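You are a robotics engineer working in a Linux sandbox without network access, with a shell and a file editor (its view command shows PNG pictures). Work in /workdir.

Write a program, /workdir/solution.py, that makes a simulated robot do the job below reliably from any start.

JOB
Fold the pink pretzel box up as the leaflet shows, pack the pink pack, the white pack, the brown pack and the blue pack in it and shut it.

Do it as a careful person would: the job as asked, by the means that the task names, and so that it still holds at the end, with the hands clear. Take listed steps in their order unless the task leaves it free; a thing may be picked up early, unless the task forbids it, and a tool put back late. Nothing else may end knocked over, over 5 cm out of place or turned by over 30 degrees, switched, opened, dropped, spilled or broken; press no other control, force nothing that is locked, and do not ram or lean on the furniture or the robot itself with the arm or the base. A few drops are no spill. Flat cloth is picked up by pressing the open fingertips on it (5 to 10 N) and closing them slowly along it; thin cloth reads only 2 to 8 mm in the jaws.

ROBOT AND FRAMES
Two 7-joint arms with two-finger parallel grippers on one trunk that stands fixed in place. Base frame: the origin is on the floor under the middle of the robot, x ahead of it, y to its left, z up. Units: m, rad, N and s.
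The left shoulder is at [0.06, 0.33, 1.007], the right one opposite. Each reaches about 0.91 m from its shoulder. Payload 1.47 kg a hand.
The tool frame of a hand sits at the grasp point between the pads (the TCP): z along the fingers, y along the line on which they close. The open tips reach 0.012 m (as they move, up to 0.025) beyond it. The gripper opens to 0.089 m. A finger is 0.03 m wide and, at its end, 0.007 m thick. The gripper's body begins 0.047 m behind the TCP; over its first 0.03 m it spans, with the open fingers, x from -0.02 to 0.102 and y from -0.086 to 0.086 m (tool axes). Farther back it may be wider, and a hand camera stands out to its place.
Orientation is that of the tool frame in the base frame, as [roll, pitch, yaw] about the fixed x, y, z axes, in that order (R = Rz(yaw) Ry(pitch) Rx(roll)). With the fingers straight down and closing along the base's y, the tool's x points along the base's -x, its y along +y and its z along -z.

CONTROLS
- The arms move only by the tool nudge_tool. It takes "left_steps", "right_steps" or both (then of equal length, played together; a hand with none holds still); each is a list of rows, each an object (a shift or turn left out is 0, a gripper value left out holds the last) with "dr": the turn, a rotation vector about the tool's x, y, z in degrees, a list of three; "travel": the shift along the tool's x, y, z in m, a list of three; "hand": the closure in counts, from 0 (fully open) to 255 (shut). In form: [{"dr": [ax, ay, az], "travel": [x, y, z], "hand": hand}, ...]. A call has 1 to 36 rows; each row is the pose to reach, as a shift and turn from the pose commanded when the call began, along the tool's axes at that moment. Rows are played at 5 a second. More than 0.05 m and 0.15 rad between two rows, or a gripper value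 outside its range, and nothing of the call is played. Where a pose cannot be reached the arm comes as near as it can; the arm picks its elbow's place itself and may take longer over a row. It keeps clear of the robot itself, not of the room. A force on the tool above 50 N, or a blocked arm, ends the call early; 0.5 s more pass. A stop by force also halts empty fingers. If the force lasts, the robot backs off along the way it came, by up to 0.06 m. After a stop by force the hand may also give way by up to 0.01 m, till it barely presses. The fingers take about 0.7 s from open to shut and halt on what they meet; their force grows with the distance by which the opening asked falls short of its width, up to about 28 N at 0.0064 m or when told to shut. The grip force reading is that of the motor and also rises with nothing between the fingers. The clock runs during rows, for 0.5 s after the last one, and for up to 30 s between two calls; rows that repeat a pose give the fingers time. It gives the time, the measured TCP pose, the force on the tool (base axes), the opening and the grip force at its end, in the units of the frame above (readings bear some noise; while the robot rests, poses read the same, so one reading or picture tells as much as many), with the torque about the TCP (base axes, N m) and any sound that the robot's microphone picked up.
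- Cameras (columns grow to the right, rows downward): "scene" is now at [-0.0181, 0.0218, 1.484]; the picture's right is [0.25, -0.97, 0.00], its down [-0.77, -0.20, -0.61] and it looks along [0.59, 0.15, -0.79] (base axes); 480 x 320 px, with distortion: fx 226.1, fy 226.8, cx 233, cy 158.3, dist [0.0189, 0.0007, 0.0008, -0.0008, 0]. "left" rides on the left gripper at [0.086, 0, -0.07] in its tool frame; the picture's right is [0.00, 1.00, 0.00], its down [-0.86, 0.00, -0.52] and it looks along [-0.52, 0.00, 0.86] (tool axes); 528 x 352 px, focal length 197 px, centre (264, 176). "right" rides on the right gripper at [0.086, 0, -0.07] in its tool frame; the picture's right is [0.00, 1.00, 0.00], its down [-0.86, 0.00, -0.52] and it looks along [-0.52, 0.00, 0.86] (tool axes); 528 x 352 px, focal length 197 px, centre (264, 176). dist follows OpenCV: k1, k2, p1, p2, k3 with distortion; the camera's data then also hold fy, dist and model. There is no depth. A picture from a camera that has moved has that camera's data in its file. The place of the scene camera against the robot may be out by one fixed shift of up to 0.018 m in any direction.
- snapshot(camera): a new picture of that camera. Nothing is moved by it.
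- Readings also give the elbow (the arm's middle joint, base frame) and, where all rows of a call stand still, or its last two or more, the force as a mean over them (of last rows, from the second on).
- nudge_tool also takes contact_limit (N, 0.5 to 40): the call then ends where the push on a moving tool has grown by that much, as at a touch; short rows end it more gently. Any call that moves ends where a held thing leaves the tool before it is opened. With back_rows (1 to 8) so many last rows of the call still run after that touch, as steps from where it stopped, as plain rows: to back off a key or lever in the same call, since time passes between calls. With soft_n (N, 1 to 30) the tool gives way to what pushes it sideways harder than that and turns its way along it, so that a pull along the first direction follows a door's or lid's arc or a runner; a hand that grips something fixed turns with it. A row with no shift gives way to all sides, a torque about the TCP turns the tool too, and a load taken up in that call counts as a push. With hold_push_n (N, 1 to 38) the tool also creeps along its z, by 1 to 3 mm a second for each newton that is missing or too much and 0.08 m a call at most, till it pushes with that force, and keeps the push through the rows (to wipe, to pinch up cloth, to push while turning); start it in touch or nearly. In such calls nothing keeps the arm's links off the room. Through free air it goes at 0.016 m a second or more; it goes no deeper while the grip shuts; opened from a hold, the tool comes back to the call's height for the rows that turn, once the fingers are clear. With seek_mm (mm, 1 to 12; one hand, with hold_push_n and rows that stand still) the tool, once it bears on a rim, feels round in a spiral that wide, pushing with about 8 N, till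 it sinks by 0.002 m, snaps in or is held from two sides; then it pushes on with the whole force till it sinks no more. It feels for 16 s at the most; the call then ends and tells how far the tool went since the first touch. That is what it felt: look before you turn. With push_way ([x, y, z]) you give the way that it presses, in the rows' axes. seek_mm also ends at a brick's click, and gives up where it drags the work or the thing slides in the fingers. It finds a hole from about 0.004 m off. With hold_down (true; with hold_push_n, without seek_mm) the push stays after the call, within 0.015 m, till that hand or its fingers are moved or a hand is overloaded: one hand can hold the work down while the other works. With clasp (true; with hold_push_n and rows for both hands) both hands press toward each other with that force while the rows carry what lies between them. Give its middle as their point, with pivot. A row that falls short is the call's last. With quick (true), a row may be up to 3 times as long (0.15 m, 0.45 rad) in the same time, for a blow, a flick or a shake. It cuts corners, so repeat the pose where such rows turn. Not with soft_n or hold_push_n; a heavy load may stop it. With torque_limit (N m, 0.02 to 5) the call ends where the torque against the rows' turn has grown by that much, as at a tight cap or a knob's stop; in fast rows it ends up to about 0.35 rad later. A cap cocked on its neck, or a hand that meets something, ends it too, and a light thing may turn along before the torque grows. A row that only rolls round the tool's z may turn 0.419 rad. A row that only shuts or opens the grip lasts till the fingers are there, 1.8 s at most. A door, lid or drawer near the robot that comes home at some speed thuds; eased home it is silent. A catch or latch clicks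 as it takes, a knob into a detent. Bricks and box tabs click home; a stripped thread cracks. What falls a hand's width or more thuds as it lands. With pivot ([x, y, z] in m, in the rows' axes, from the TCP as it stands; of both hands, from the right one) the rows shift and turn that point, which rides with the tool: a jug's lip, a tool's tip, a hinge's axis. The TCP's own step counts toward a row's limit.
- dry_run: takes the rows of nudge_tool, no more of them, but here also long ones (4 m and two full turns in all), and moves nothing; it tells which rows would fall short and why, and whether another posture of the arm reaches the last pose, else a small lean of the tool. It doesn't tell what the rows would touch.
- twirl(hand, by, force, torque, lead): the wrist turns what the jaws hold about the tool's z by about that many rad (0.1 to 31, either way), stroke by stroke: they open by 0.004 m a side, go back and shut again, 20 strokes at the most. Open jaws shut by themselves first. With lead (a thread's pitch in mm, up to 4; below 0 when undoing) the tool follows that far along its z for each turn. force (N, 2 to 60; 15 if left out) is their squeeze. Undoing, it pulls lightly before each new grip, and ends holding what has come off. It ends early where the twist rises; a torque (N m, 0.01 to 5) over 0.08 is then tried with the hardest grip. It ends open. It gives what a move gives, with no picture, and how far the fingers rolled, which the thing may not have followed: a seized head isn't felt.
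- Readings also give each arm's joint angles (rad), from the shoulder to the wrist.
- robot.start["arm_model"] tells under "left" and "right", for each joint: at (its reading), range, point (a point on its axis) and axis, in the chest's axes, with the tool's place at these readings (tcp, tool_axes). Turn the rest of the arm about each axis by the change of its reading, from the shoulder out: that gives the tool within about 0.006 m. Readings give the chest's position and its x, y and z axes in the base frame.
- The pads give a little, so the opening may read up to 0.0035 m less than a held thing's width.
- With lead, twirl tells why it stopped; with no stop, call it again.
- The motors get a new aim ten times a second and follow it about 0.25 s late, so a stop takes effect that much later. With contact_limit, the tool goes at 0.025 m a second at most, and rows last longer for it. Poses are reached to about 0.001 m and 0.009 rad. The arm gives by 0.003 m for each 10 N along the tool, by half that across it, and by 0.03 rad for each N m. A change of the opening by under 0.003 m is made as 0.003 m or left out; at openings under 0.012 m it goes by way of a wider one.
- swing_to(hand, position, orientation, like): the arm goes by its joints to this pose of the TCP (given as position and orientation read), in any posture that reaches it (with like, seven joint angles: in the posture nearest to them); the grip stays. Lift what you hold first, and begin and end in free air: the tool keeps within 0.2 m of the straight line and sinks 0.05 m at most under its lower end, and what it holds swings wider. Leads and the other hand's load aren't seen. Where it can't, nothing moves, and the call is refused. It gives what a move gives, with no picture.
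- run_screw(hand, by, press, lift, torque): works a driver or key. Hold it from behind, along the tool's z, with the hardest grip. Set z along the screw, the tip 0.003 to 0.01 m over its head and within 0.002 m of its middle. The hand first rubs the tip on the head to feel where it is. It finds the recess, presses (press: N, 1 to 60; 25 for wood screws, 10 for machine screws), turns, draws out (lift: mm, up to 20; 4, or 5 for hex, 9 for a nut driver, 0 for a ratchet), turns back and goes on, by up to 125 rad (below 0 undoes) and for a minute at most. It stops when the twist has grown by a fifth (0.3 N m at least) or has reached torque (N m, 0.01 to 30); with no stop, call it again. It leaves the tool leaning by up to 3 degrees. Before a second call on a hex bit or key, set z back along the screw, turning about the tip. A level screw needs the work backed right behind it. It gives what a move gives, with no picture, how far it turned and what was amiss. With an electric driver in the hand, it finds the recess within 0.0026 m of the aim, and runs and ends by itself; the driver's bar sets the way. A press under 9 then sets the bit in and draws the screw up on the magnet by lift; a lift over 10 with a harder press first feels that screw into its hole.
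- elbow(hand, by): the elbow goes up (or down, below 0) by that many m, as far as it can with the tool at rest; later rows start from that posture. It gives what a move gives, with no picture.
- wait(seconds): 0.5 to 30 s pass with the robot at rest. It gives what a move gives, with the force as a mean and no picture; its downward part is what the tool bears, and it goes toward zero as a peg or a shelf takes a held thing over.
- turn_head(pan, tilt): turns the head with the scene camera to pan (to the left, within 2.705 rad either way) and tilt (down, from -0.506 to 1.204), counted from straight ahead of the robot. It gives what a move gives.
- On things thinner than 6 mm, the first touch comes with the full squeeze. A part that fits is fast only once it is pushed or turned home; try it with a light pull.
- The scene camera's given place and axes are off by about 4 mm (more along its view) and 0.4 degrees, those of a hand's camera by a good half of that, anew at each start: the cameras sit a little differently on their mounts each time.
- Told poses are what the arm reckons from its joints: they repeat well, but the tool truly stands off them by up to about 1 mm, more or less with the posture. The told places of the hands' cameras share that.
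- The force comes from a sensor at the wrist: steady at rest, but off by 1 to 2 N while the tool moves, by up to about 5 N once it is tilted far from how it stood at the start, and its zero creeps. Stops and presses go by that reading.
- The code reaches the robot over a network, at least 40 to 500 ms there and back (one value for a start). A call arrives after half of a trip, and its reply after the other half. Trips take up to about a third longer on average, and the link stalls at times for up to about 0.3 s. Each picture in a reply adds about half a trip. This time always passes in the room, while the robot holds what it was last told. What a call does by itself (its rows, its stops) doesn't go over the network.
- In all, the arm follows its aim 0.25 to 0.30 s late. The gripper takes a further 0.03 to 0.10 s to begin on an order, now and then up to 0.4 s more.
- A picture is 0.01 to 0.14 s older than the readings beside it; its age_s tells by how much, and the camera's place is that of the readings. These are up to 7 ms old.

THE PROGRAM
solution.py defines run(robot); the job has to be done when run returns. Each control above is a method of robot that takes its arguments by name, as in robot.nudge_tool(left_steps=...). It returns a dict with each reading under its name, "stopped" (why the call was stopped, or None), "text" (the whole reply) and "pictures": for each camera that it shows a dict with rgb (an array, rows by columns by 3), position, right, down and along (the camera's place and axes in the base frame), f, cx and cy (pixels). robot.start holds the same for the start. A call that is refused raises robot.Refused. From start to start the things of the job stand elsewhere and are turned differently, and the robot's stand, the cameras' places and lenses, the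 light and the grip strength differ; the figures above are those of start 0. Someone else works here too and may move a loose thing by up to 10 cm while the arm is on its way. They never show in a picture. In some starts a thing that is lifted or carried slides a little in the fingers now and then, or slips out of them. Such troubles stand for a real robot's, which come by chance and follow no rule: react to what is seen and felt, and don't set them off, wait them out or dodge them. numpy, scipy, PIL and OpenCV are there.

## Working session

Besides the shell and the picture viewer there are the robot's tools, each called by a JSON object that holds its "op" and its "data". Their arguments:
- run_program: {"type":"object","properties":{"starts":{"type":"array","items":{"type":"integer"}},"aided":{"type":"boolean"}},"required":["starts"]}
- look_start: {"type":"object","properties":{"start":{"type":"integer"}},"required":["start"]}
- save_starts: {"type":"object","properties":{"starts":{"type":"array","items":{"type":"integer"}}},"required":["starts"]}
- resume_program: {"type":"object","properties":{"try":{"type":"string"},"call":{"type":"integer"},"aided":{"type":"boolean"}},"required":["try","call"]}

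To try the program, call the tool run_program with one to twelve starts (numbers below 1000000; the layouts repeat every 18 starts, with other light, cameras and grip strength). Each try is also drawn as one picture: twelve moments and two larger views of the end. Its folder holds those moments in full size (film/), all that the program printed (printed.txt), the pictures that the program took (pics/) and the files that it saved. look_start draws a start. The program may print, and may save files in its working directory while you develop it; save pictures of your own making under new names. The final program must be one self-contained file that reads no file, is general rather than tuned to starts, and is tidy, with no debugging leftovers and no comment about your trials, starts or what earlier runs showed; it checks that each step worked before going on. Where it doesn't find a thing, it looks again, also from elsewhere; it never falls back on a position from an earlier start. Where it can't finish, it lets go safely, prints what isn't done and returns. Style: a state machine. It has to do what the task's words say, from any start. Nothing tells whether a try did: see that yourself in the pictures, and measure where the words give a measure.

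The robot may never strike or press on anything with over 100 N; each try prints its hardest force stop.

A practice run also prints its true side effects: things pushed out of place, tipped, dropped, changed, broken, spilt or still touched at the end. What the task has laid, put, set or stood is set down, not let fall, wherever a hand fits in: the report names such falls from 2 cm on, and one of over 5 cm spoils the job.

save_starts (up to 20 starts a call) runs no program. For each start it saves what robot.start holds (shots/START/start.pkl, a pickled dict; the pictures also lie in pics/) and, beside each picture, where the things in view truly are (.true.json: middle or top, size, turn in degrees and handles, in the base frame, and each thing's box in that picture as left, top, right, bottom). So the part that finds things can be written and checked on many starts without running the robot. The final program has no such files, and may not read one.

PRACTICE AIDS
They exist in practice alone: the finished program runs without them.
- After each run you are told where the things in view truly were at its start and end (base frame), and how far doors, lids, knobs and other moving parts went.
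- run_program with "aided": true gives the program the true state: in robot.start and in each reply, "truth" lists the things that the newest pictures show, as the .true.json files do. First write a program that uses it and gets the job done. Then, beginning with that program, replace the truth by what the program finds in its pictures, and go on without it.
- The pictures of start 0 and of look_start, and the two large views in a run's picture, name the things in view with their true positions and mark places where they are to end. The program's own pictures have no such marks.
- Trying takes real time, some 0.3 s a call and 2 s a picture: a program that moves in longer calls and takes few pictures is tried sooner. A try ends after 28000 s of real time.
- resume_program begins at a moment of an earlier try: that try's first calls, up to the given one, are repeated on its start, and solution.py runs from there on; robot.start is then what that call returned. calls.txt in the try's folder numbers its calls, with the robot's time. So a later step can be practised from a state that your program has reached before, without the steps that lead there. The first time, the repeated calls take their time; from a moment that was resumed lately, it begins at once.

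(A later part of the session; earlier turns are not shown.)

View /workdir/tmp/a.png

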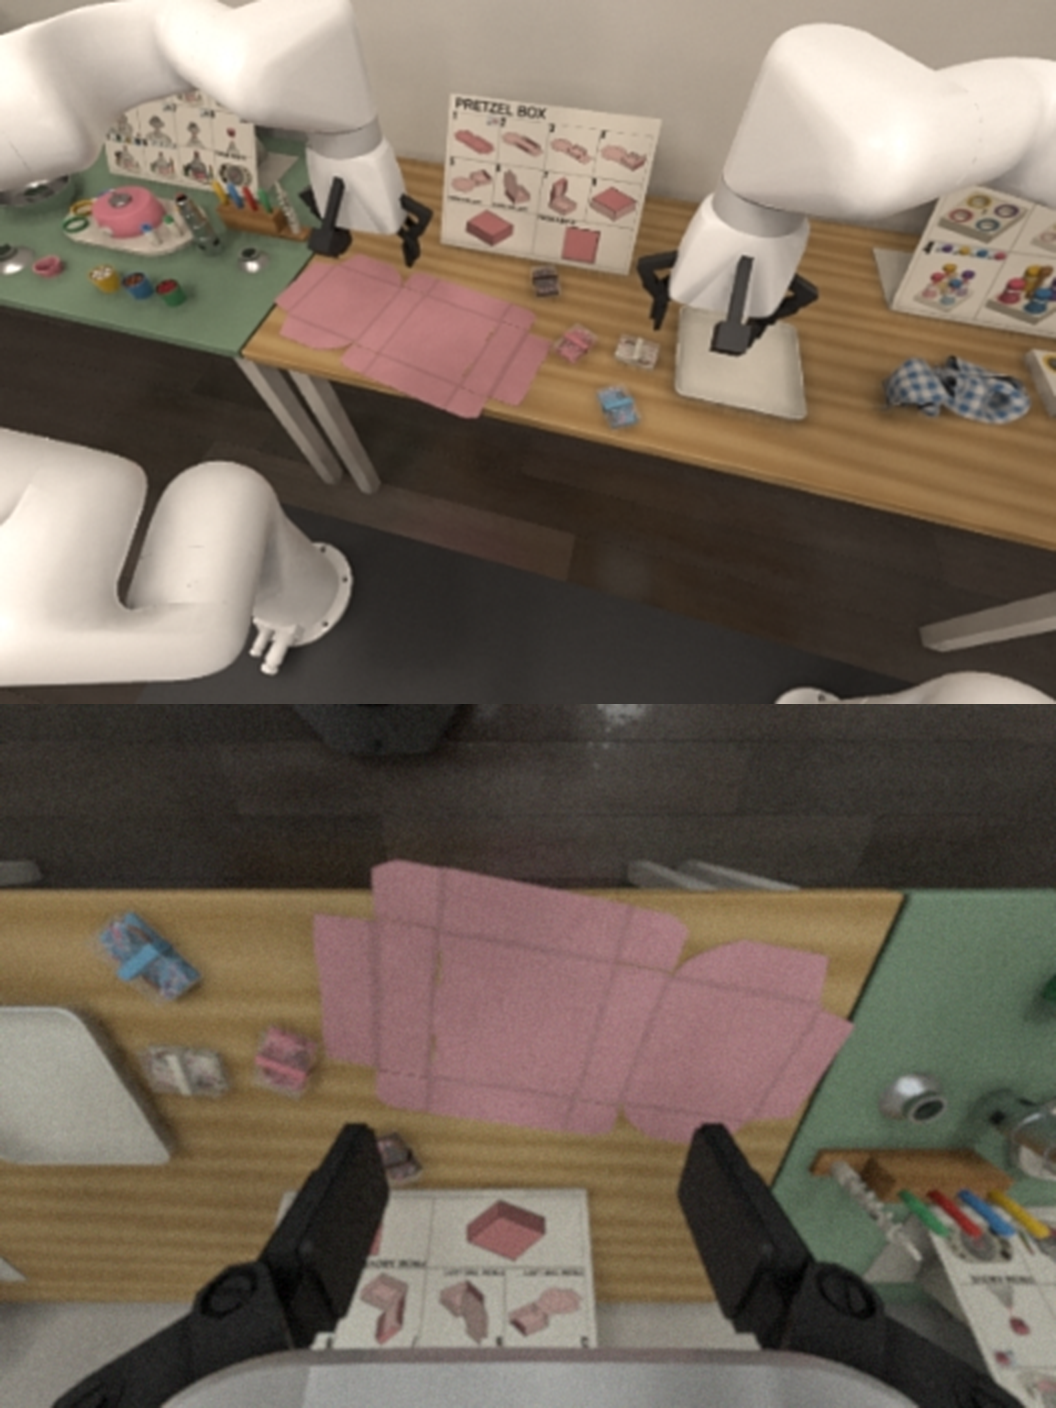

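View /workdir/tmp/b.png

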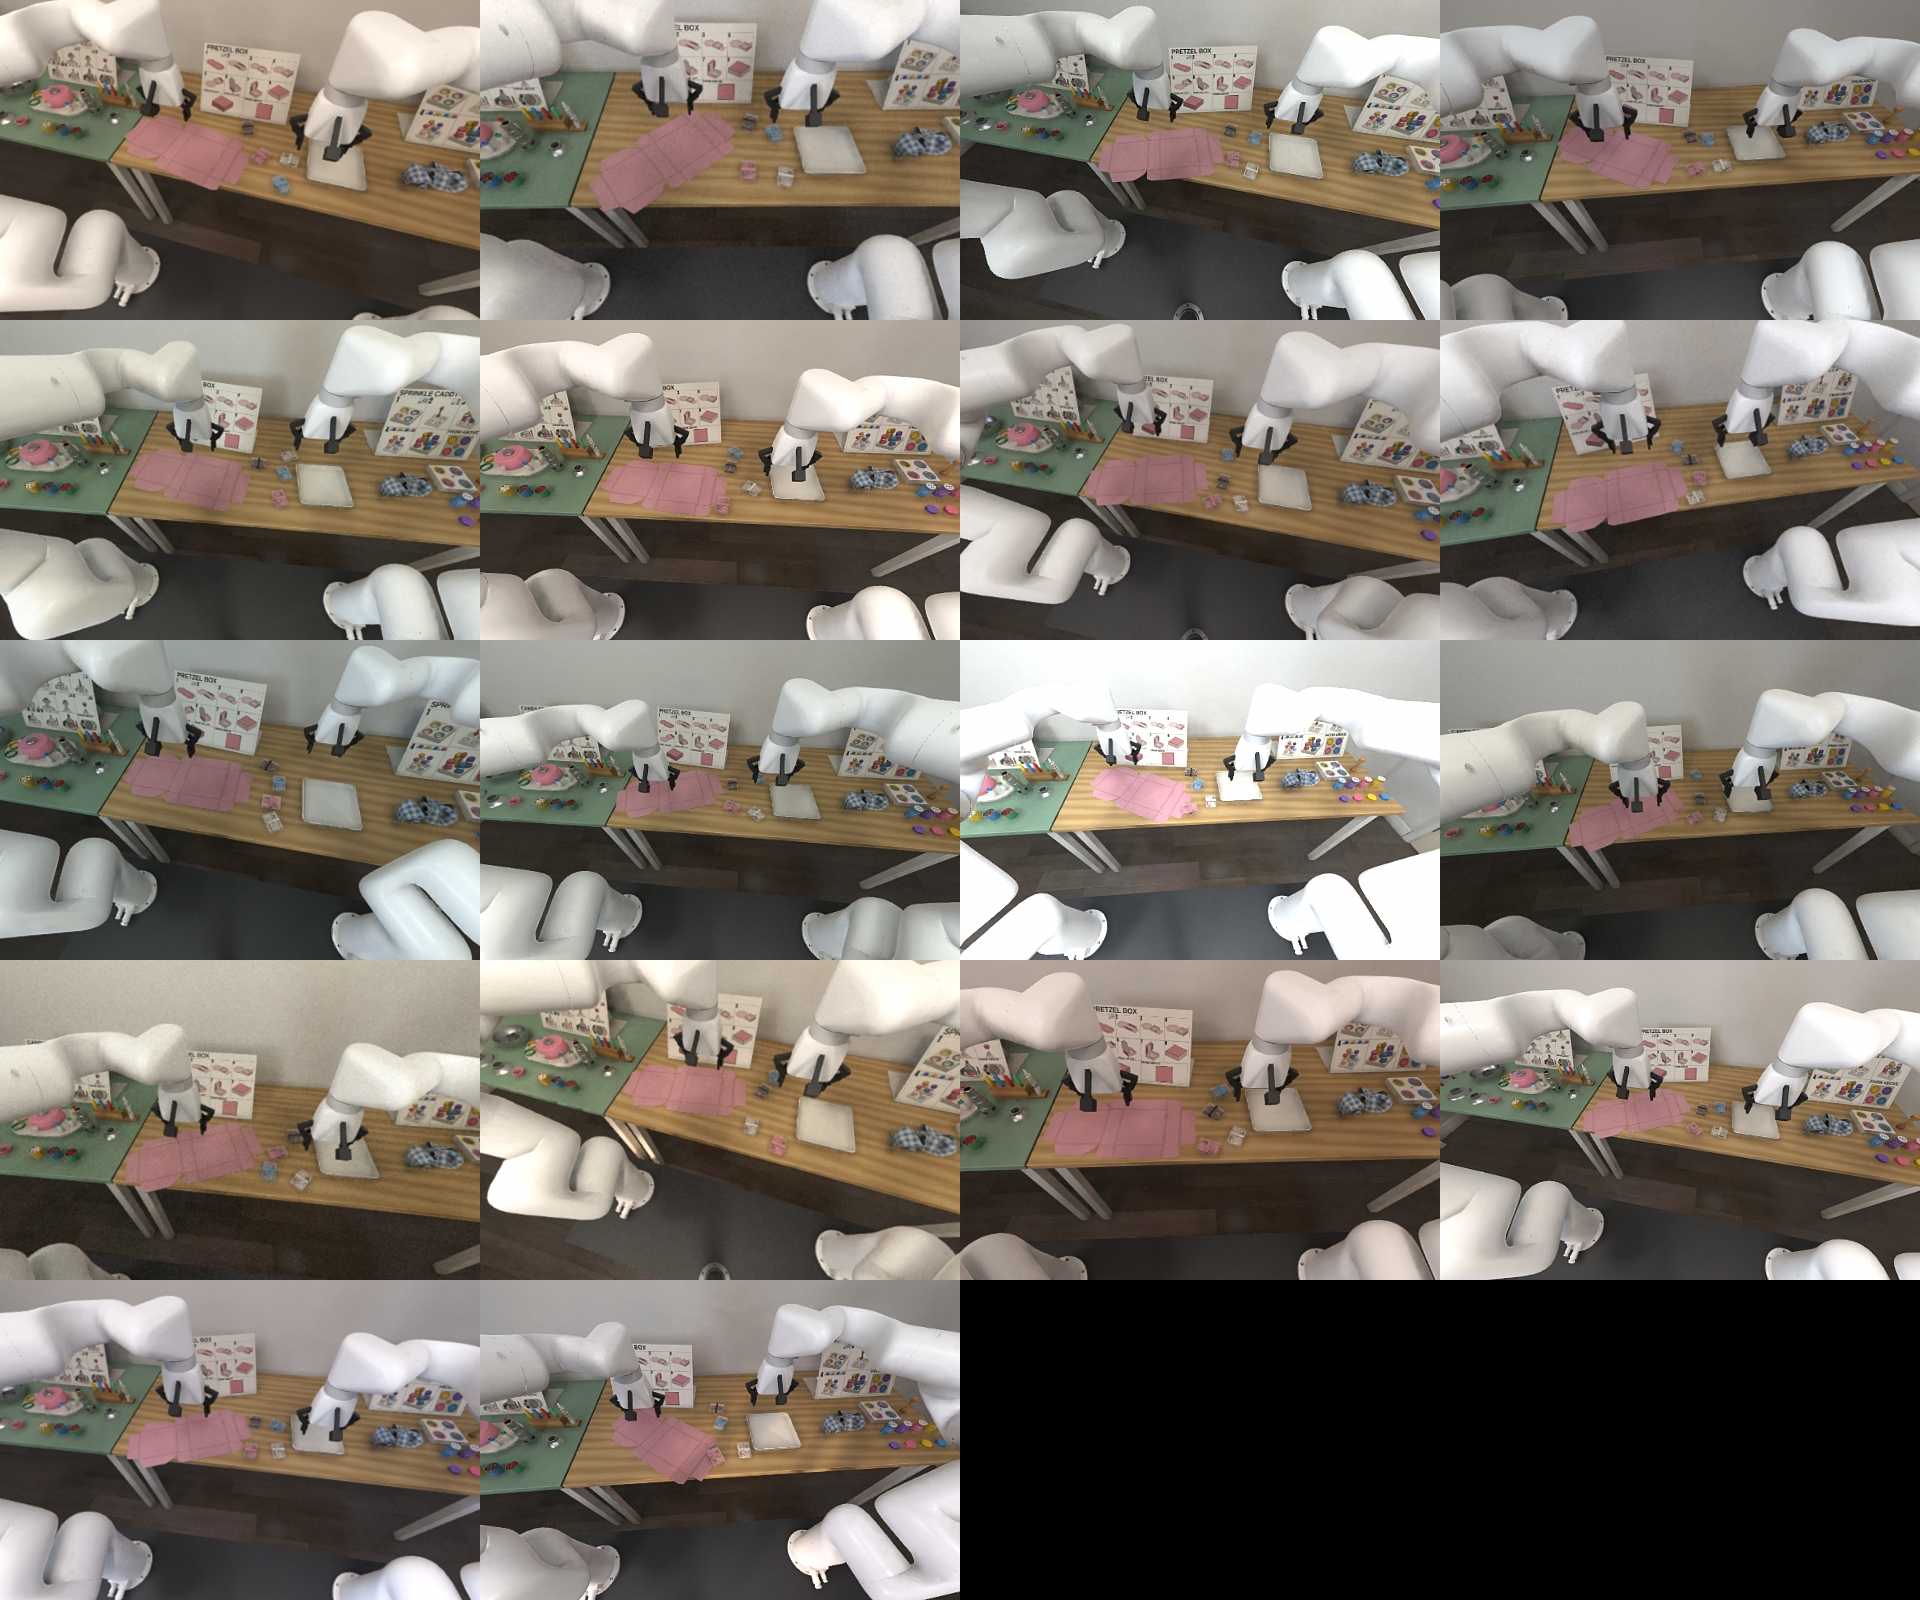

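```bash
mkdir -p /workdir/dev; cd /workdir; cat > dev/base.py <<'EOF'
import math
import numpy as np
import cv2
from scipy.spatial.transform import Rotation as Rot
from PIL import Image

def rot(axis, deg):
    a = np.asarray(axis, float)
    return Rot.from_rotvec(a / np.linalg.norm(a) * math.radians(deg)).as_matrix()
X, Y, Z = np.eye(3)
DOWN = np.diag([-1.0, 1.0, -1.0])

def counts(width):
    return float(np.clip(255 * (1 - width / 0.089), 0, 255))

class Bot:
    def __init__(s, robot):
        s.r = robot
        s.last = robot.start
        s.cmd = {h: s.pose(h) for h in ('left', 'right')}
        s.n = 0
    def pose(s, h):
        return np.array(s.last[h + '_position']), Rot.from_euler('xyz', s.last[h + '_orientation']).as_matrix()
    def force(s, h):
        return np.array(s.last[h + '_wrist_force'])
    def interp(s, h, wps, step, turn):
        p, R = s.cmd[h]
        out = []
        for w in wps:
            p1 = np.array(w[0], float) if w[0] is not None else p
            R1 = w[1] if w[1] is not None else R
            g = w[2] if len(w) > 2 else None
            rv = Rot.from_matrix(R.T @ R1).as_rotvec()
            n = max(1, int(math.ceil(max(np.linalg.norm(p1 - p) / step, np.linalg.norm(rv) / turn))))
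            for i in range(1, n + 1):
                out.append((p + (p1 - p) * i / n, R @ Rot.from_rotvec(rv * i / n).as_matrix(), g))
            p, R = p1, R1
        return out
    def rows(s, h, poses):
        p0, R0 = s.cmd[h]
        rows = []
        for p, R, g in poses:
            row = {'travel': (R0.T @ (p - p0)).tolist(), 'dr': np.degrees(Rot.from_matrix(R0.T @ R).as_rotvec()).tolist()}
            if g is not None:
                row['hand'] = int(round(counts(g)))
            rows.append(row)
        return rows
    def go(s, left=None, right=None, step=0.04, turn=0.13, **kw):
        P = {h: s.interp(h, w, step, turn) for h, w in (('left', left), ('right', right)) if w}
        n = max(len(v) for v in P.values())
        for h in P:
            P[h] += [P[h][-1]] * (n - len(P[h]))
        for i in range(0, n, 36):
            args = {h + '_steps': s.rows(h, P[h][i:i + 36]) for h in P}
            s.last = s.r.nudge_tool(**args, **kw)
            for h in P:
                s.cmd[h] = P[h][i:i + 36][-1][:2]
            if s.last['stopped']:
                print('STOPPED', s.last['stopped'])
                for h in P:
                    s.cmd[h] = s.pose(h)
                break
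        return s.last
    def snap(s, cam, name=None):
        r = s.r.snapshot(camera=cam)
        pic = r['pictures'][cam]
        if name:
            Image.fromarray(np.asarray(pic['rgb'], np.uint8)).save(name + '.png')
        return pic
EOF
cat > dev/t1.py <<'EOF'
def run(robot):
    b = Bot(robot)
    R = rot(Y, -30) @ DOWN
    r = b.go(left=[([0.62, 0.25, 0.93], R)])
    print(r['text']); print(r.keys(), r['pictures'].keys())
    for i,(p) in enumerate([[0.72,0.33,0.95],[0.72,0.17,0.95],[0.70,0.17,0.86],[0.70,0.33,0.86]]):
        r = b.go(left=[(p, R, 0.089)])
        b.snap('left', f'leaf{i}')
        print(b.pose('left'), b.cmd['left'])
    for i,(p) in enumerate([[0.53,0.33,0.95],[0.56,0.2,0.85],[0.56,0.45,0.85]]):
        r = b.go(left=[(p, rot(Y,25)@DOWN, 0.089)])
        b.snap('left', f'blank{i}')
    print(r.get('truth'))
EOF
cat dev/base.py dev/t1.py > solution.py
```

```text
(no output)
```

{"op": "run_program", "data": {"starts": [0], "aided": true}}

```text
start 0: the program ran to its end; ended at 23 s after 15 calls; force stops 0; side effects: none; picture: runs/002_start0/film.png
truly, at the start (base frame, m): pink pretzel box middle [0.529, 0.304, 0.741], turned -11.0 degrees; pink pack middle [0.572, 0.051, 0.75], turned -117.0 degrees; pink pretzel box inside top [0.529, 0.305, 0.742], turned -11.0 degrees; white pack middle [0.582, -0.062, 0.75], turned 173.0 degrees; brown pack middle [0.721, 0.142, 0.75], turned 111.0 degrees; blue pack middle [0.457, -0.044, 0.75], turned -59.0 degrees; pink pretzel box left side middle [0.42, 0.324, 0.741], turned to -0.0 degrees (shut 90.0, open 0.0); pink pretzel box left front ear middle [0.4, 0.212, 0.741], turned to -0.0 degrees (shut 90.0, open 0.0); pink pretzel box left back ear middle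 [0.442, 0.436, 0.741], turned to 0.0 degrees (shut 90.0, open 0.0); pink pretzel box front wall middle [0.508, 0.191, 0.741], turned to -0.0 degrees (shut 90.0, open 0.0); pink pretzel box back wall middle [0.55, 0.416, 0.741], turned to -0.0 degrees (shut 90.0, open 0.0); pink pretzel box wall top middle [0.503, 0.163, 0.741], turned to -0.0 degrees (shut 90.0, open 0.0); pink pretzel box inner wall middle [0.498, 0.134, 0.741], turned to -0.0 degrees (shut 90.0, open 0.0); pink pretzel box right side middle [0.638, 0.284, 0.741], turned to -0.0 degrees (shut 90.0, open 0.0); pink pretzel box left lid wing middle [0.471, 0.547, 0.741], turned to 0.0 degrees (shut 90.0, open 0.0); pink pretzel box right front ear middle [0.617, 0.172, 0.741], turned to -0.0 degrees (shut 90.0, open 0.0)
truly, at the end (base frame, m): pink pretzel box middle [0.529, 0.304, 0.741], turned -11.0 degrees; pink pack middle [0.572, 0.051, 0.75], turned -117.0 degrees; pink pretzel box inside top [0.529, 0.305, 0.742], turned -11.0 degrees; white pack middle [0.582, -0.062, 0.75], turned 173.0 degrees; brown pack middle [0.721, 0.142, 0.75], turned 111.0 degrees; blue pack middle [0.457, -0.044, 0.75], turned -59.0 degrees; pink pretzel box back wall middle [0.55, 0.416, 0.741], turned to -0.0 degrees (shut 90.0, open 0.0); pink pretzel box lid middle [0.57, 0.525, 0.741], turned to 0.0 degrees (shut 90.0, open 0.0); pink pretzel box right back ear middle [0.658, 0.395, 0.741], turned to 0.0 degrees (shut 90.0, open 0.0); pink pretzel box left back ear middle [0.442, 0.436, 0.741], turned to 0.0 degrees (shut 90.0, open 0.0); pink pretzel box right lid wing middle [0.671, 0.51, 0.741], turned to 0.0 degrees (shut 90.0, open 0.0); pink pretzel box left lid wing middle [0.471, 0.547, 0.741],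 turned to 0.0 degrees (shut 90.0, open 0.0); pink pretzel box lid flap middle [0.59, 0.629, 0.741], turned to 0.0 degrees (shut 90.0, open 0.0); pink pretzel box right side middle [0.638, 0.284, 0.741], turned to -0.0 degrees (shut 90.0, open 0.0); pink pretzel box left side middle [0.42, 0.324, 0.741], turned to -0.0 degrees (shut 90.0, open 0.0); pink pretzel box front wall middle [0.508, 0.191, 0.741], turned to -0.0 degrees (shut 90.0, open 0.0)
truly, parts that move: pink pretzel box left side turns from 90 (shut) to 0 (open) degrees: -0 at the start, -0 to -0 on the way, -0 at the end; pink pretzel box left front ear turns from 90 (shut) to 0 (open) degrees: -0 at the start, -0 to -0 on the way, -0 at the end; pink pretzel box left back ear turns from 90 (shut) to 0 (open) degrees: 0 at the start, 0 to 0 on the way, 0 at the end; pink pretzel box front wall turns from 90 (shut) to 0 (open) degrees: -0 at the start, -0 to -0 on the way, -0 at the end; pink pretzel box back wall turns from 90 (shut) to 0 (open) degrees: -0 at the start, -0 to -0 on the way, -0 at the end; pink pretzel box wall top turns from 90 (shut) to 0 (open) degrees: -0 at the start, -0 to -0 on the way, -0 at the end; pink pretzel box inner wall turns from 90 (shut) to 0 (open) degrees: -0 at the start, -0 to -0 on the way, -0 at the end; pink pretzel box right side turns from 90 (shut) to 0 (open) degrees: -0 at the start, -0 to -0 on the way, -0 at the end
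ame': 'white pack', 'centre': [0.582, -0.062, 0.75], 'size': [0.052, 0.074, 0.021], 'yaw': 173.0, 'tilt': 0, 'foot_top_z': [0.74, 0.761]}, {'name': 'brown pack', 'centre': [0.721, 0.142, 0.75], 'size': [0.052, 0.074, 0.021], 'yaw': 111.0, 'tilt': 0, 'foot_top_z': [0.74, 0.761]}, {'name': 'blue pack', 'centre': [0.457, -0.044, 0.75], 'size': [0.052, 0.074, 0.021], 'yaw': -59.0, 'tilt': 0, 'foot_top_z': [0.74, 0.761]}, {'name': 'pink pretzel box back wall', 'centre': [0.55, 0.416, 0.741], 'moves': 'turns', 'axis': [0.98, -0.18, 0.0], 'pivot': [0.545, 0.389, 0.741], 'now': -0.0, 'shut_open': [90.0, 0.0]}, {'name': 'pink pretzel box lid', 'centre': [0.57, 0.525, 0.741], 'moves': 'turns', 'axis': [0.98, -0.18, 0.0], 'pivot': [0.555, 0.443, 0.741], 'now': 0.0, 'shut_open': [90.0, 0.0]}, {'name': 'pink pretzel box right back ear', 'centre': [0.658, 0.395, 0.741], 'handles': [[0.658, 0.418, 0.741]], 'moves': 'turns', 'axis': [0.98, -0.18, 0.0], 'pivot': [0.654, 0.367, 0.741], 'now': 0.0, 'shut_open': [90.0, 0.0]}, {'name': 'pink pretzel box left back ear', 'centre': [0.442, 0.436, 0.741], 'handles': [[0.456, 0.455, 0.741]], 'moves': 'turns', 'axis': [0.98, -0.18, 0.0], 'pivot': [0.436, 0.407, 0.741], 'now': 0.0, 'shut_open': [90.0, 0.0]}, {'name': 'pink pretzel box right lid wing', 'centre': [0.671, 0.51, 0.741], 'handles': [[0.69, 0.52, 0.741]], 'moves': 'turns', 'axis': [-0.18, -0.98, 0.0], 'pivot': [0.649, 0.511, 0.741], 'now': 0.0, 'shut_open': [90.0, 0.0]}, {'name': 'pink pretzel box left lid wing', 'centre': [0.471, 0.547, 0.741], 'handles': [[0.456, 0.563, 0.741]], 'moves': 'turns', 'axis': [0.18, 0.98, 0.0], 'pivot': [0.492, 0.54, 0.741], 'now': 0.0, 'shut_open': [90.0, 0.0]}, {'name': 'pink pretzel box lid flap', 'centre': [0.59, 0.629, 0.741], 'handles': [[0.593, 0.645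, 0.741]], 'moves': 'turns', 'axis': [0.98, -0.18, 0.0], 'pivot': [0.585, 0.607, 0.741], 'now': 0.0, 'shut_open': [90.0, 0.0]}, {'name': 'pink pretzel box right side', 'centre': [0.638, 0.284, 0.741], 'moves': 'turns', 'axis': [-0.18, -0.98, 0.0], 'pivot': [0.611, 0.289, 0.741], 'now': -0.0, 'shut_open': [90.0, 0.0]}, {'name': 'pink pretzel box left side', 'centre': [0.42, 0.324, 0.741], 'moves': 'turns', 'axis': [0.18, 0.98, 0.0], 'pivot': [0.447, 0.319, 0.741], 'now': -0.0, 'shut_open': [90.0, 0.0]}, {'name': 'pink pretzel box front wall', 'centre': [0.508, 0.191, 0.741], 'moves': 'turns', 'axis': [-0.98, 0.18, 0.0], 'pivot': [0.513, 0.218, 0.741], 'now': -0.0, 'shut_open': [90.0, 0.0]}]
```

```bash
cd /workdir; ls runs/002_start0 runs/002_start0/pics; head -c 2500 runs/002_start0/printed.txt; cat runs/002_start0/calls.txt; cat > dev/mont.py <<'EOF'
import sys
from PIL import Image
def mont(files, out, cols=2, scale=1.0):
    ims=[Image.open(f).convert('RGB') for f in files]
    ims=[im.resize((int(im.width*scale),int(im.height*scale)),Image.LANCZOS) for im in ims]
    w=max(i.width for i in ims); h=max(i.height for i in ims)
    W=Image.new('RGB',(w*cols,h*((len(ims)+cols-1)//cols)))
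    for i,im in enumerate(ims): W.paste(im,(w*(i%cols),h*(i//cols)))
    W.save(out)
if __name__=='__main__':
    mont(sys.argv[4:],sys.argv[1],int(sys.argv[2]),float(sys.argv[3]))
EOF
python3 -c "
from PIL import Image
for i in range(4): Image.open(f'runs/002_start0/leaf{i}.png').rotate(180).save(f'tmp/l{i}.png')
"; python3 dev/mont.py tmp/a.png 2 1.7 tmp/l?.png
```

```text
runs/002_start0:
blank0.png
blank1.png
blank2.png
calls.txt
film
film.png
leaf0.png
leaf1.png
leaf2.png
leaf3.png
pics
printed.txt
solution.py

runs/002_start0/pics:
000_left.json
000_left.png
000_right.json
000_right.png
000_scene.json
000_scene.png
003_left.json
003_left.png
006_left.json
006_left.png
008_left.json
008_left.png
011_left.json
011_left.png
013_left.json
013_left.png
016_left.json
016_left.png
018_left.json
018_left.png
time_s: 2.0
left_position: [0.6198, 0.2506, 0.9295]
left_orientation: [-3.141, 0.517, -3.136]
left_wrist_force: [0.2, 0.8, 0.2]
left_wrist_torque: [-0.09, 0.02, -0.05]
left_width: 0.0889
left_grasp_force: 0.0
left_joint angles: [2.126, -0.271, -1.969, 2.201, -0.787, 0.414, -2.395]
left_elbow: [0.1532, 0.3881, 1.284]
right_position: [0.3798, -0.0958, 1.0667]
right_orientation: [-3.141, 0.0, 3.14]
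right_wrist_force: [-0.1, -0.2, -0.1]
right_wrist_torque: [0.02, -0.03, 0.0]
right_width: 0.0889
right_grasp_force: 0.0
right_joint angles: [0.866, -0.286, -0.199, 2.044, -0.058, 1.379, -2.456]
right_elbow: [0.0461, -0.3622, 1.303]
left joints allow a turn about the tool's z of: [0.873, -5.76]
chest position: [-0.0001, -0.0002, 1.007]
chest axes: [[1.0, -0.0001, 0.0], [0.0001, 1.0, 0.0], [0.0, 0.0, 1.0]]
head pan, tilt: [0.255, 0.911]
dict_keys(['stopped', 'text', 'time_s', 'left_position', 'left_orientation', 'left_wrist_force', 'left_wrist_torque', 'left_width', 'left_grasp_force', 'left_joint angles', 'left_elbow', 'right_position', 'right_orientation', 'right_wrist_force', 'right_wrist_torque', 'right_width', 'right_grasp_force', 'right_joint angles', 'right_elbow', "left joints allow a turn about the tool's z of", 'chest position', 'chest axes', 'head pan, tilt', 'truth', 'pictures']) dict_keys([])
(array([0.7201, 0.3304, 0.9495]), array([[-8.65823624e-01, -7.95772113e-04,  5.00348698e-01],
       [-1.37895827e-03,  9.99998733e-01, -7.95772113e-04],
       [-5.00347430e-01, -1.37895827e-03, -8.65823624e-01]])) (array([0.72, 0.33, 0.95]), array([[-8.66025404e-01, -1.93591726e-20,  5.00000000e-01],
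       [ 9.86109733e-21,  1.00000000e+00, -2.16384236e-20],
       [-5.00000000e-01,  1.38088759e-20, -8.66025404e-01]]))
(array([0.7205, 0.1713, 0.9504]), array([[-8.65819134e-01, -3.88917600e-03,  5.00341984e-01],
       [-3.11060160e-03,  9.99992305e-01,  2.39022054e-03],
       [-5.00347430e-01,  5.13134100e-04, -8.65824570e-01]])) (array([0.72, 0.17, 0.95]), array([[-8.66025404e-01, -1.93591726e-20,  5.00000000e-01],
       [ 9.86109733e-21,  1.00000000e+00, -2.16384236e-20],
       [-5.00000000e-01,  1.38088759e-20, -8.66025404e-01]]))
(array([0.6997, 0.1705, 0.86  ]), array([[-8.65322844e-01, -1.29560734e-03,  5.01213225e-01],
       [-1.37816070e-03,  9.99999029e-01,  2.05605410e-04],
       [-5.01213005e-01, -5.12837310e-04, -8.65323790e-01]])) (array([0.7 , 0.17, 0.86]), array([[-8.66025404e-01, -1.93591726e-20,  5.00000000e-01],
       [ 9.86109733e-21,  1.1 2.0 s nudge_tool
2 3.9 s nudge_tool
3 4.2 s snapshot
4 7.0 s nudge_tool
5 7.3 s snapshot
6 9.1 s nudge_tool
7 9.4 s snapshot
8 12.2 s nudge_tool
9 12.6 s snapshot
10 16.1 s nudge_tool
11 16.5 s snapshot
12 18.6 s nudge_tool
13 19.0 s snapshot
14 22.3 s nudge_tool
15 22.7 s snapshot
```

View /workdir/tmp/a.png

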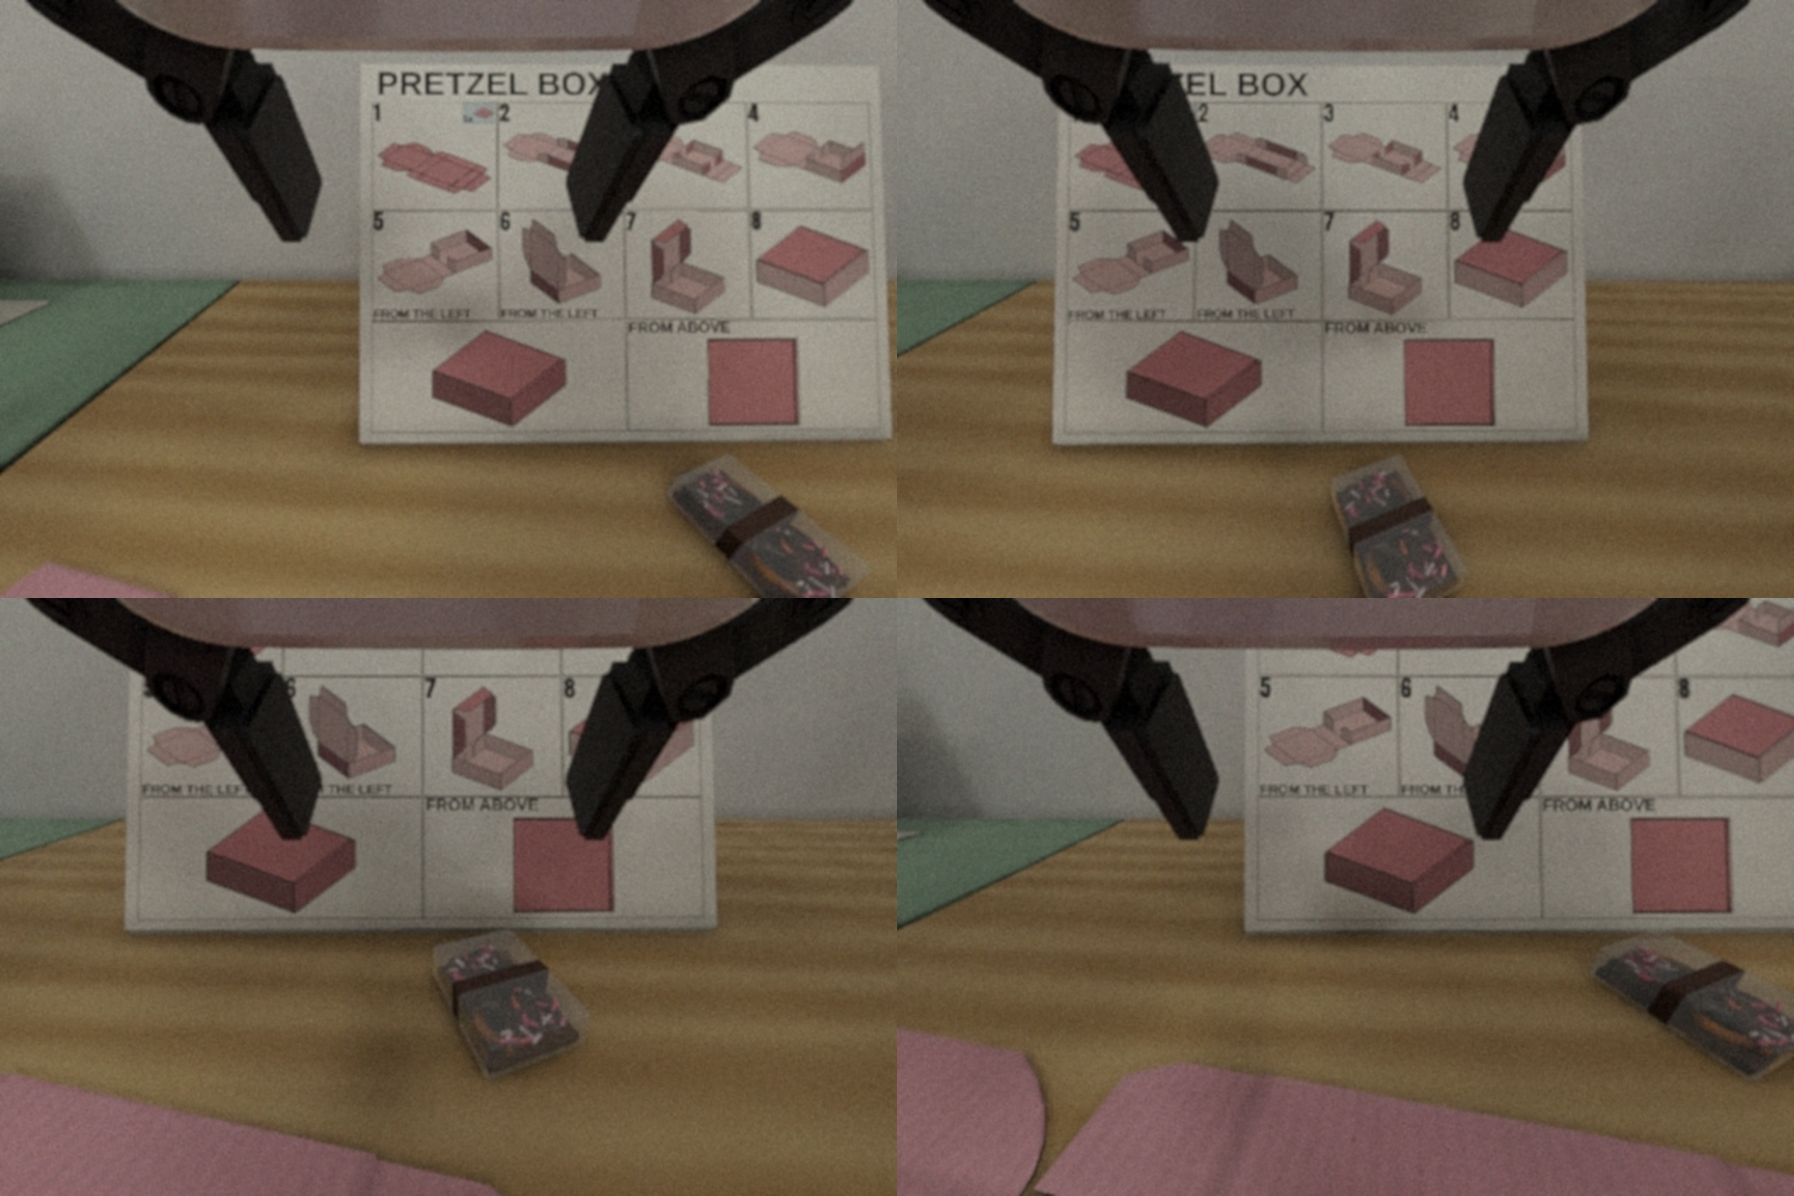

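```bash
cd /workdir; python3 dev/mont.py tmp/a.png 2 1.7 runs/002_start0/blank?.png
cat > dev/t1.py <<'EOF'
def run(robot):
    b = Bot(robot)
    R = rot(Y, -50) @ DOWN
    r = b.go(left=[([0.62, 0.25, 1.0], R, 0.089)])
    k=0
    for z in (1.0,0.94):
      for y in (0.30,0.22,0.14,0.07):
        r = b.go(left=[([0.81+(z-0.94)*0.25,y,z], R, 0.089)])
        b.snap('left', f'leaf{k}'); k+=1
        print(b.pose('left')[0])
EOF
cat dev/base.py dev/t1.py > solution.py
```

```text
(no output)
```

View /workdir/tmp/a.png

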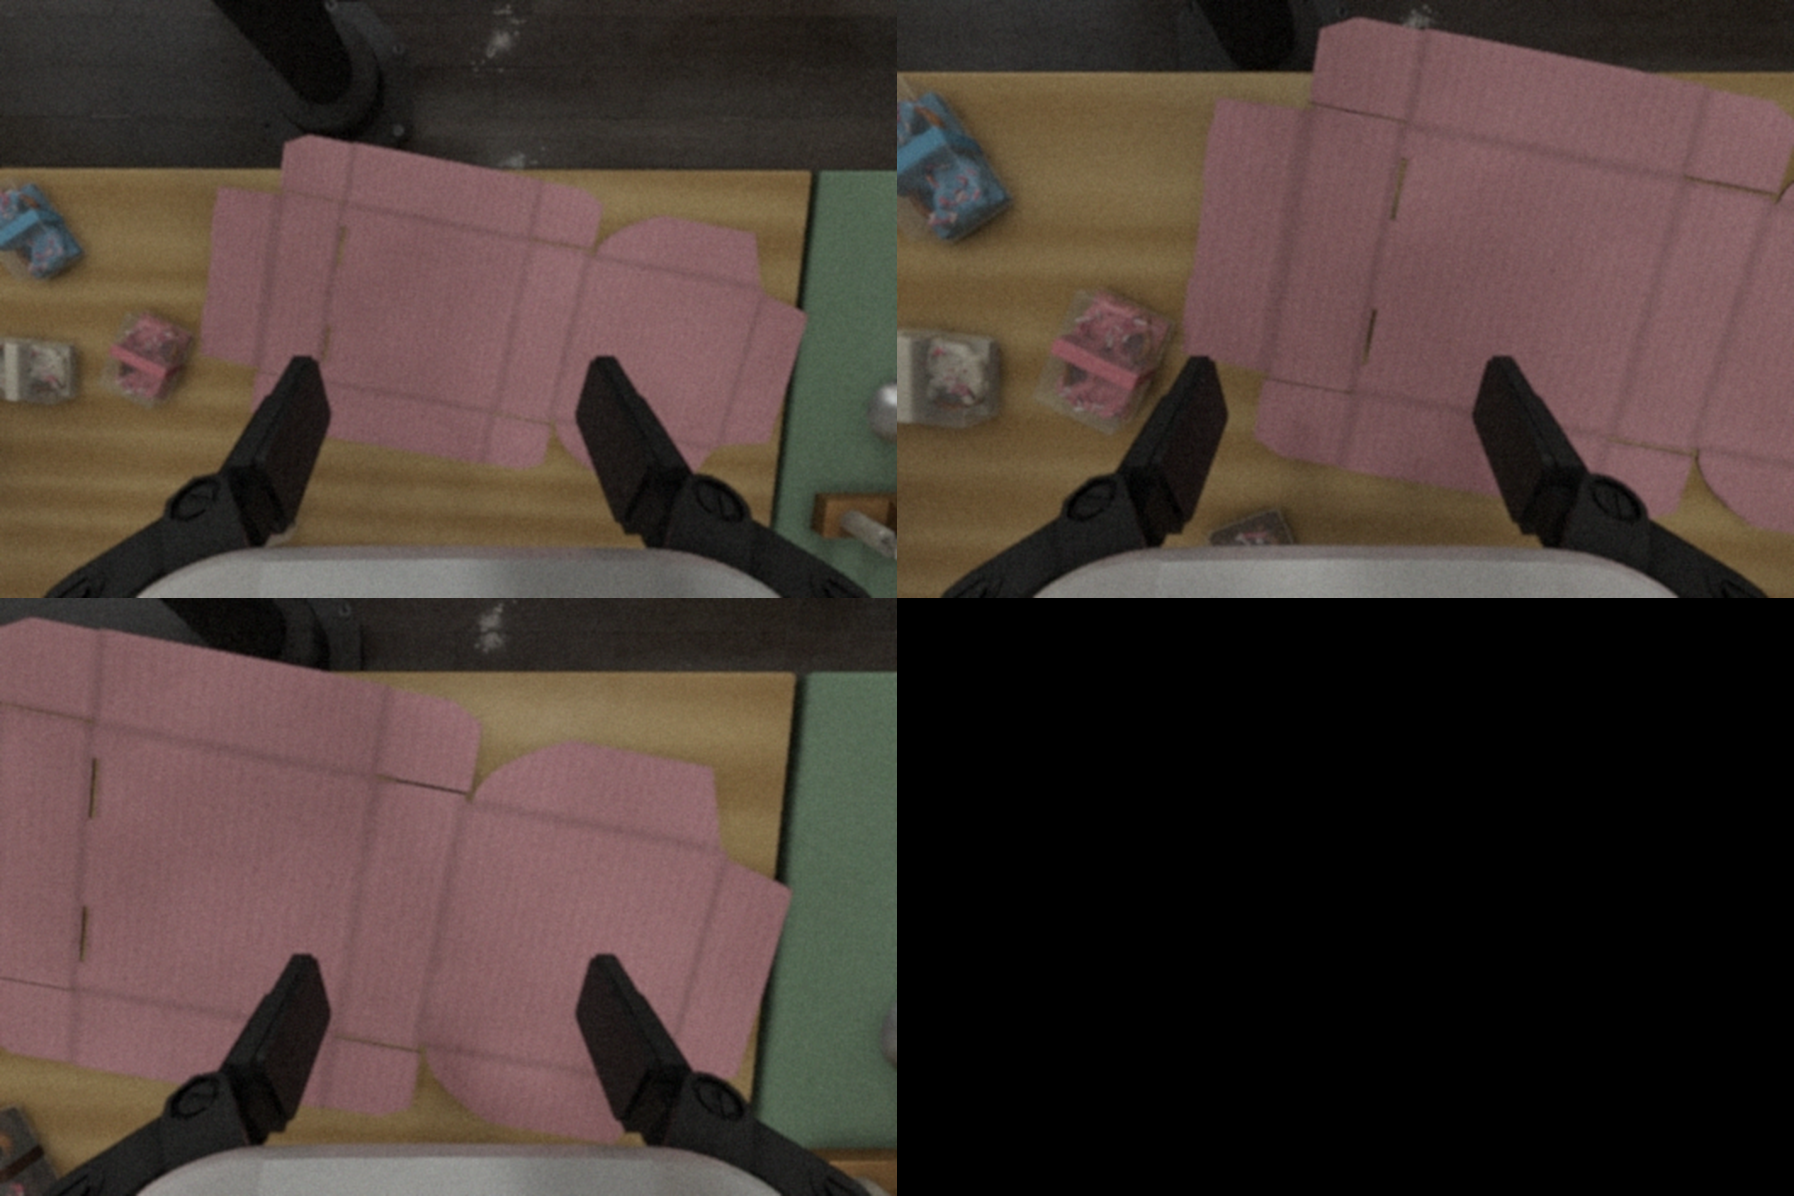

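{"op": "run_program", "data": {"starts": [0]}}

```text
start 0: the program ran to its end; ended at 24 s after 17 calls; force stops 0; side effects: none; picture: runs/003_start0/film.png
truly, at the start (base frame, m): pink pretzel box middle [0.529, 0.304, 0.741], turned -11.0 degrees; pink pack middle [0.572, 0.051, 0.75], turned -117.0 degrees; pink pretzel box inside top [0.529, 0.305, 0.742], turned -11.0 degrees; white pack middle [0.582, -0.062, 0.75], turned 173.0 degrees; brown pack middle [0.721, 0.142, 0.75], turned 111.0 degrees; blue pack middle [0.457, -0.044, 0.75], turned -59.0 degrees; pink pretzel box left side middle [0.42, 0.324, 0.741], turned to -0.0 degrees (shut 90.0, open 0.0); pink pretzel box left front ear middle [0.4, 0.212, 0.741], turned to -0.0 degrees (shut 90.0, open 0.0); pink pretzel box left back ear middle [0.442, 0.436, 0.741], turned to 0.0 degrees (shut 90.0, open 0.0); pink pretzel box front wall middle [0.508, 0.191, 0.741], turned to -0.0 degrees (shut 90.0, open 0.0); pink pretzel box back wall middle [0.55, 0.416, 0.741], turned to -0.0 degrees (shut 90.0, open 0.0); pink pretzel box wall top middle [0.503, 0.163, 0.741], turned to -0.0 degrees (shut 90.0, open 0.0); pink pretzel box inner wall middle [0.498, 0.134, 0.741], turned to -0.0 degrees (shut 90.0, open 0.0); pink pretzel box right side middle [0.638, 0.284, 0.741], turned to -0.0 degrees (shut 90.0, open 0.0); pink pretzel box left lid wing middle [0.471, 0.547, 0.741], turned to 0.0 degrees (shut 90.0, open 0.0); pink pretzel box right front ear middle [0.617, 0.172, 0.741], turned to -0.0 degrees (shut 90.0, open 0.0)
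truly, at the end (base frame, m): pink pretzel box middle [0.529, 0.304, 0.741], turned -11.0 degrees; pink pack middle [0.572, 0.051, 0.75], turned -117.0 degrees; pink pretzel box inside top [0.529, 0.305, 0.742], turned -11.0 degrees; white pack middle [0.582, -0.062, 0.75], turned 173.0 degrees; brown pack middle [0.721, 0.142, 0.75], turned 111.0 degrees; blue pack middle [0.457, -0.044, 0.75], turned -59.0 degrees; box leaflet middle [0.883, 0.189, 0.873], turned -89.0 degrees; pink pretzel box right front ear middle [0.617, 0.172, 0.741], turned to -0.0 degrees (shut 90.0, open 0.0); pink pretzel box right side middle [0.638, 0.284, 0.741], turned to -0.0 degrees (shut 90.0, open 0.0); pink pretzel box inner wall middle [0.498, 0.134, 0.741], turned to -0.0 degrees (shut 90.0, open 0.0); pink pretzel box wall top middle [0.503, 0.163, 0.741], turned to -0.0 degrees (shut 90.0, open 0.0); pink pretzel box front wall middle [0.508, 0.191, 0.741], turned to -0.0 degrees (shut 90.0, open 0.0); pink pretzel box right back ear middle [0.658, 0.395, 0.741], turned to 0.0 degrees (shut 90.0, open 0.0); white tray middle [0.61, -0.24, 0.75], turned -90.0 degrees; pink pretzel box left front ear middle [0.4, 0.212, 0.741], turned to -0.0 degrees (shut 90.0, open 0.0)
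truly, parts that move: pink pretzel box left side turns from 90 (shut) to 0 (open) degrees: -0 at the start, -0 to -0 on the way, -0 at the end; pink pretzel box left front ear turns from 90 (shut) to 0 (open) degrees: -0 at the start, -0 to -0 on the way, -0 at the end; pink pretzel box left back ear turns from 90 (shut) to 0 (open) degrees: 0 at the start, 0 to 0 on the way, 0 at the end; pink pretzel box front wall turns from 90 (shut) to 0 (open) degrees: -0 at the start, -0 to -0 on the way, -0 at the end; pink pretzel box back wall turns from 90 (shut) to 0 (open) degrees: -0 at the start, -0 to -0 on the way, -0 at the end; pink pretzel box wall top turns from 90 (shut) to 0 (open) degrees: -0 at the start, -0 to -0 on the way, -0 at the end; pink pretzel box inner wall turns from 90 (shut) to 0 (open) degrees: -0 at the start, -0 to -0 on the way, -0 at the end; pink pretzel box right side turns from 90 (shut) to 0 (open) degrees: -0 at the start, -0 to -0 on the way, -0 at the end
[0.8249 0.2996 1.0007]
[0.8251 0.219  1.0005]
[0.8253 0.1412 0.9991]
[0.8252 0.0709 0.999 ]
[0.8103 0.2991 0.94  ]
[0.81   0.222  0.9395]
[0.8095 0.141  0.9395]
[0.81   0.0706 0.9394]
```

```bash
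cd /workdir; python3 -c "
from PIL import Image, ImageOps
for i in range(8): ImageOps.autocontrast(Image.open(f'runs/003_start0/leaf{i}.png').rotate(180).crop((100,30,428,260))).save(f'tmp/l{i}.png')
"; python3 dev/mont.py tmp/a.png 3 2 tmp/l?.png
```

```text
(no output)
```

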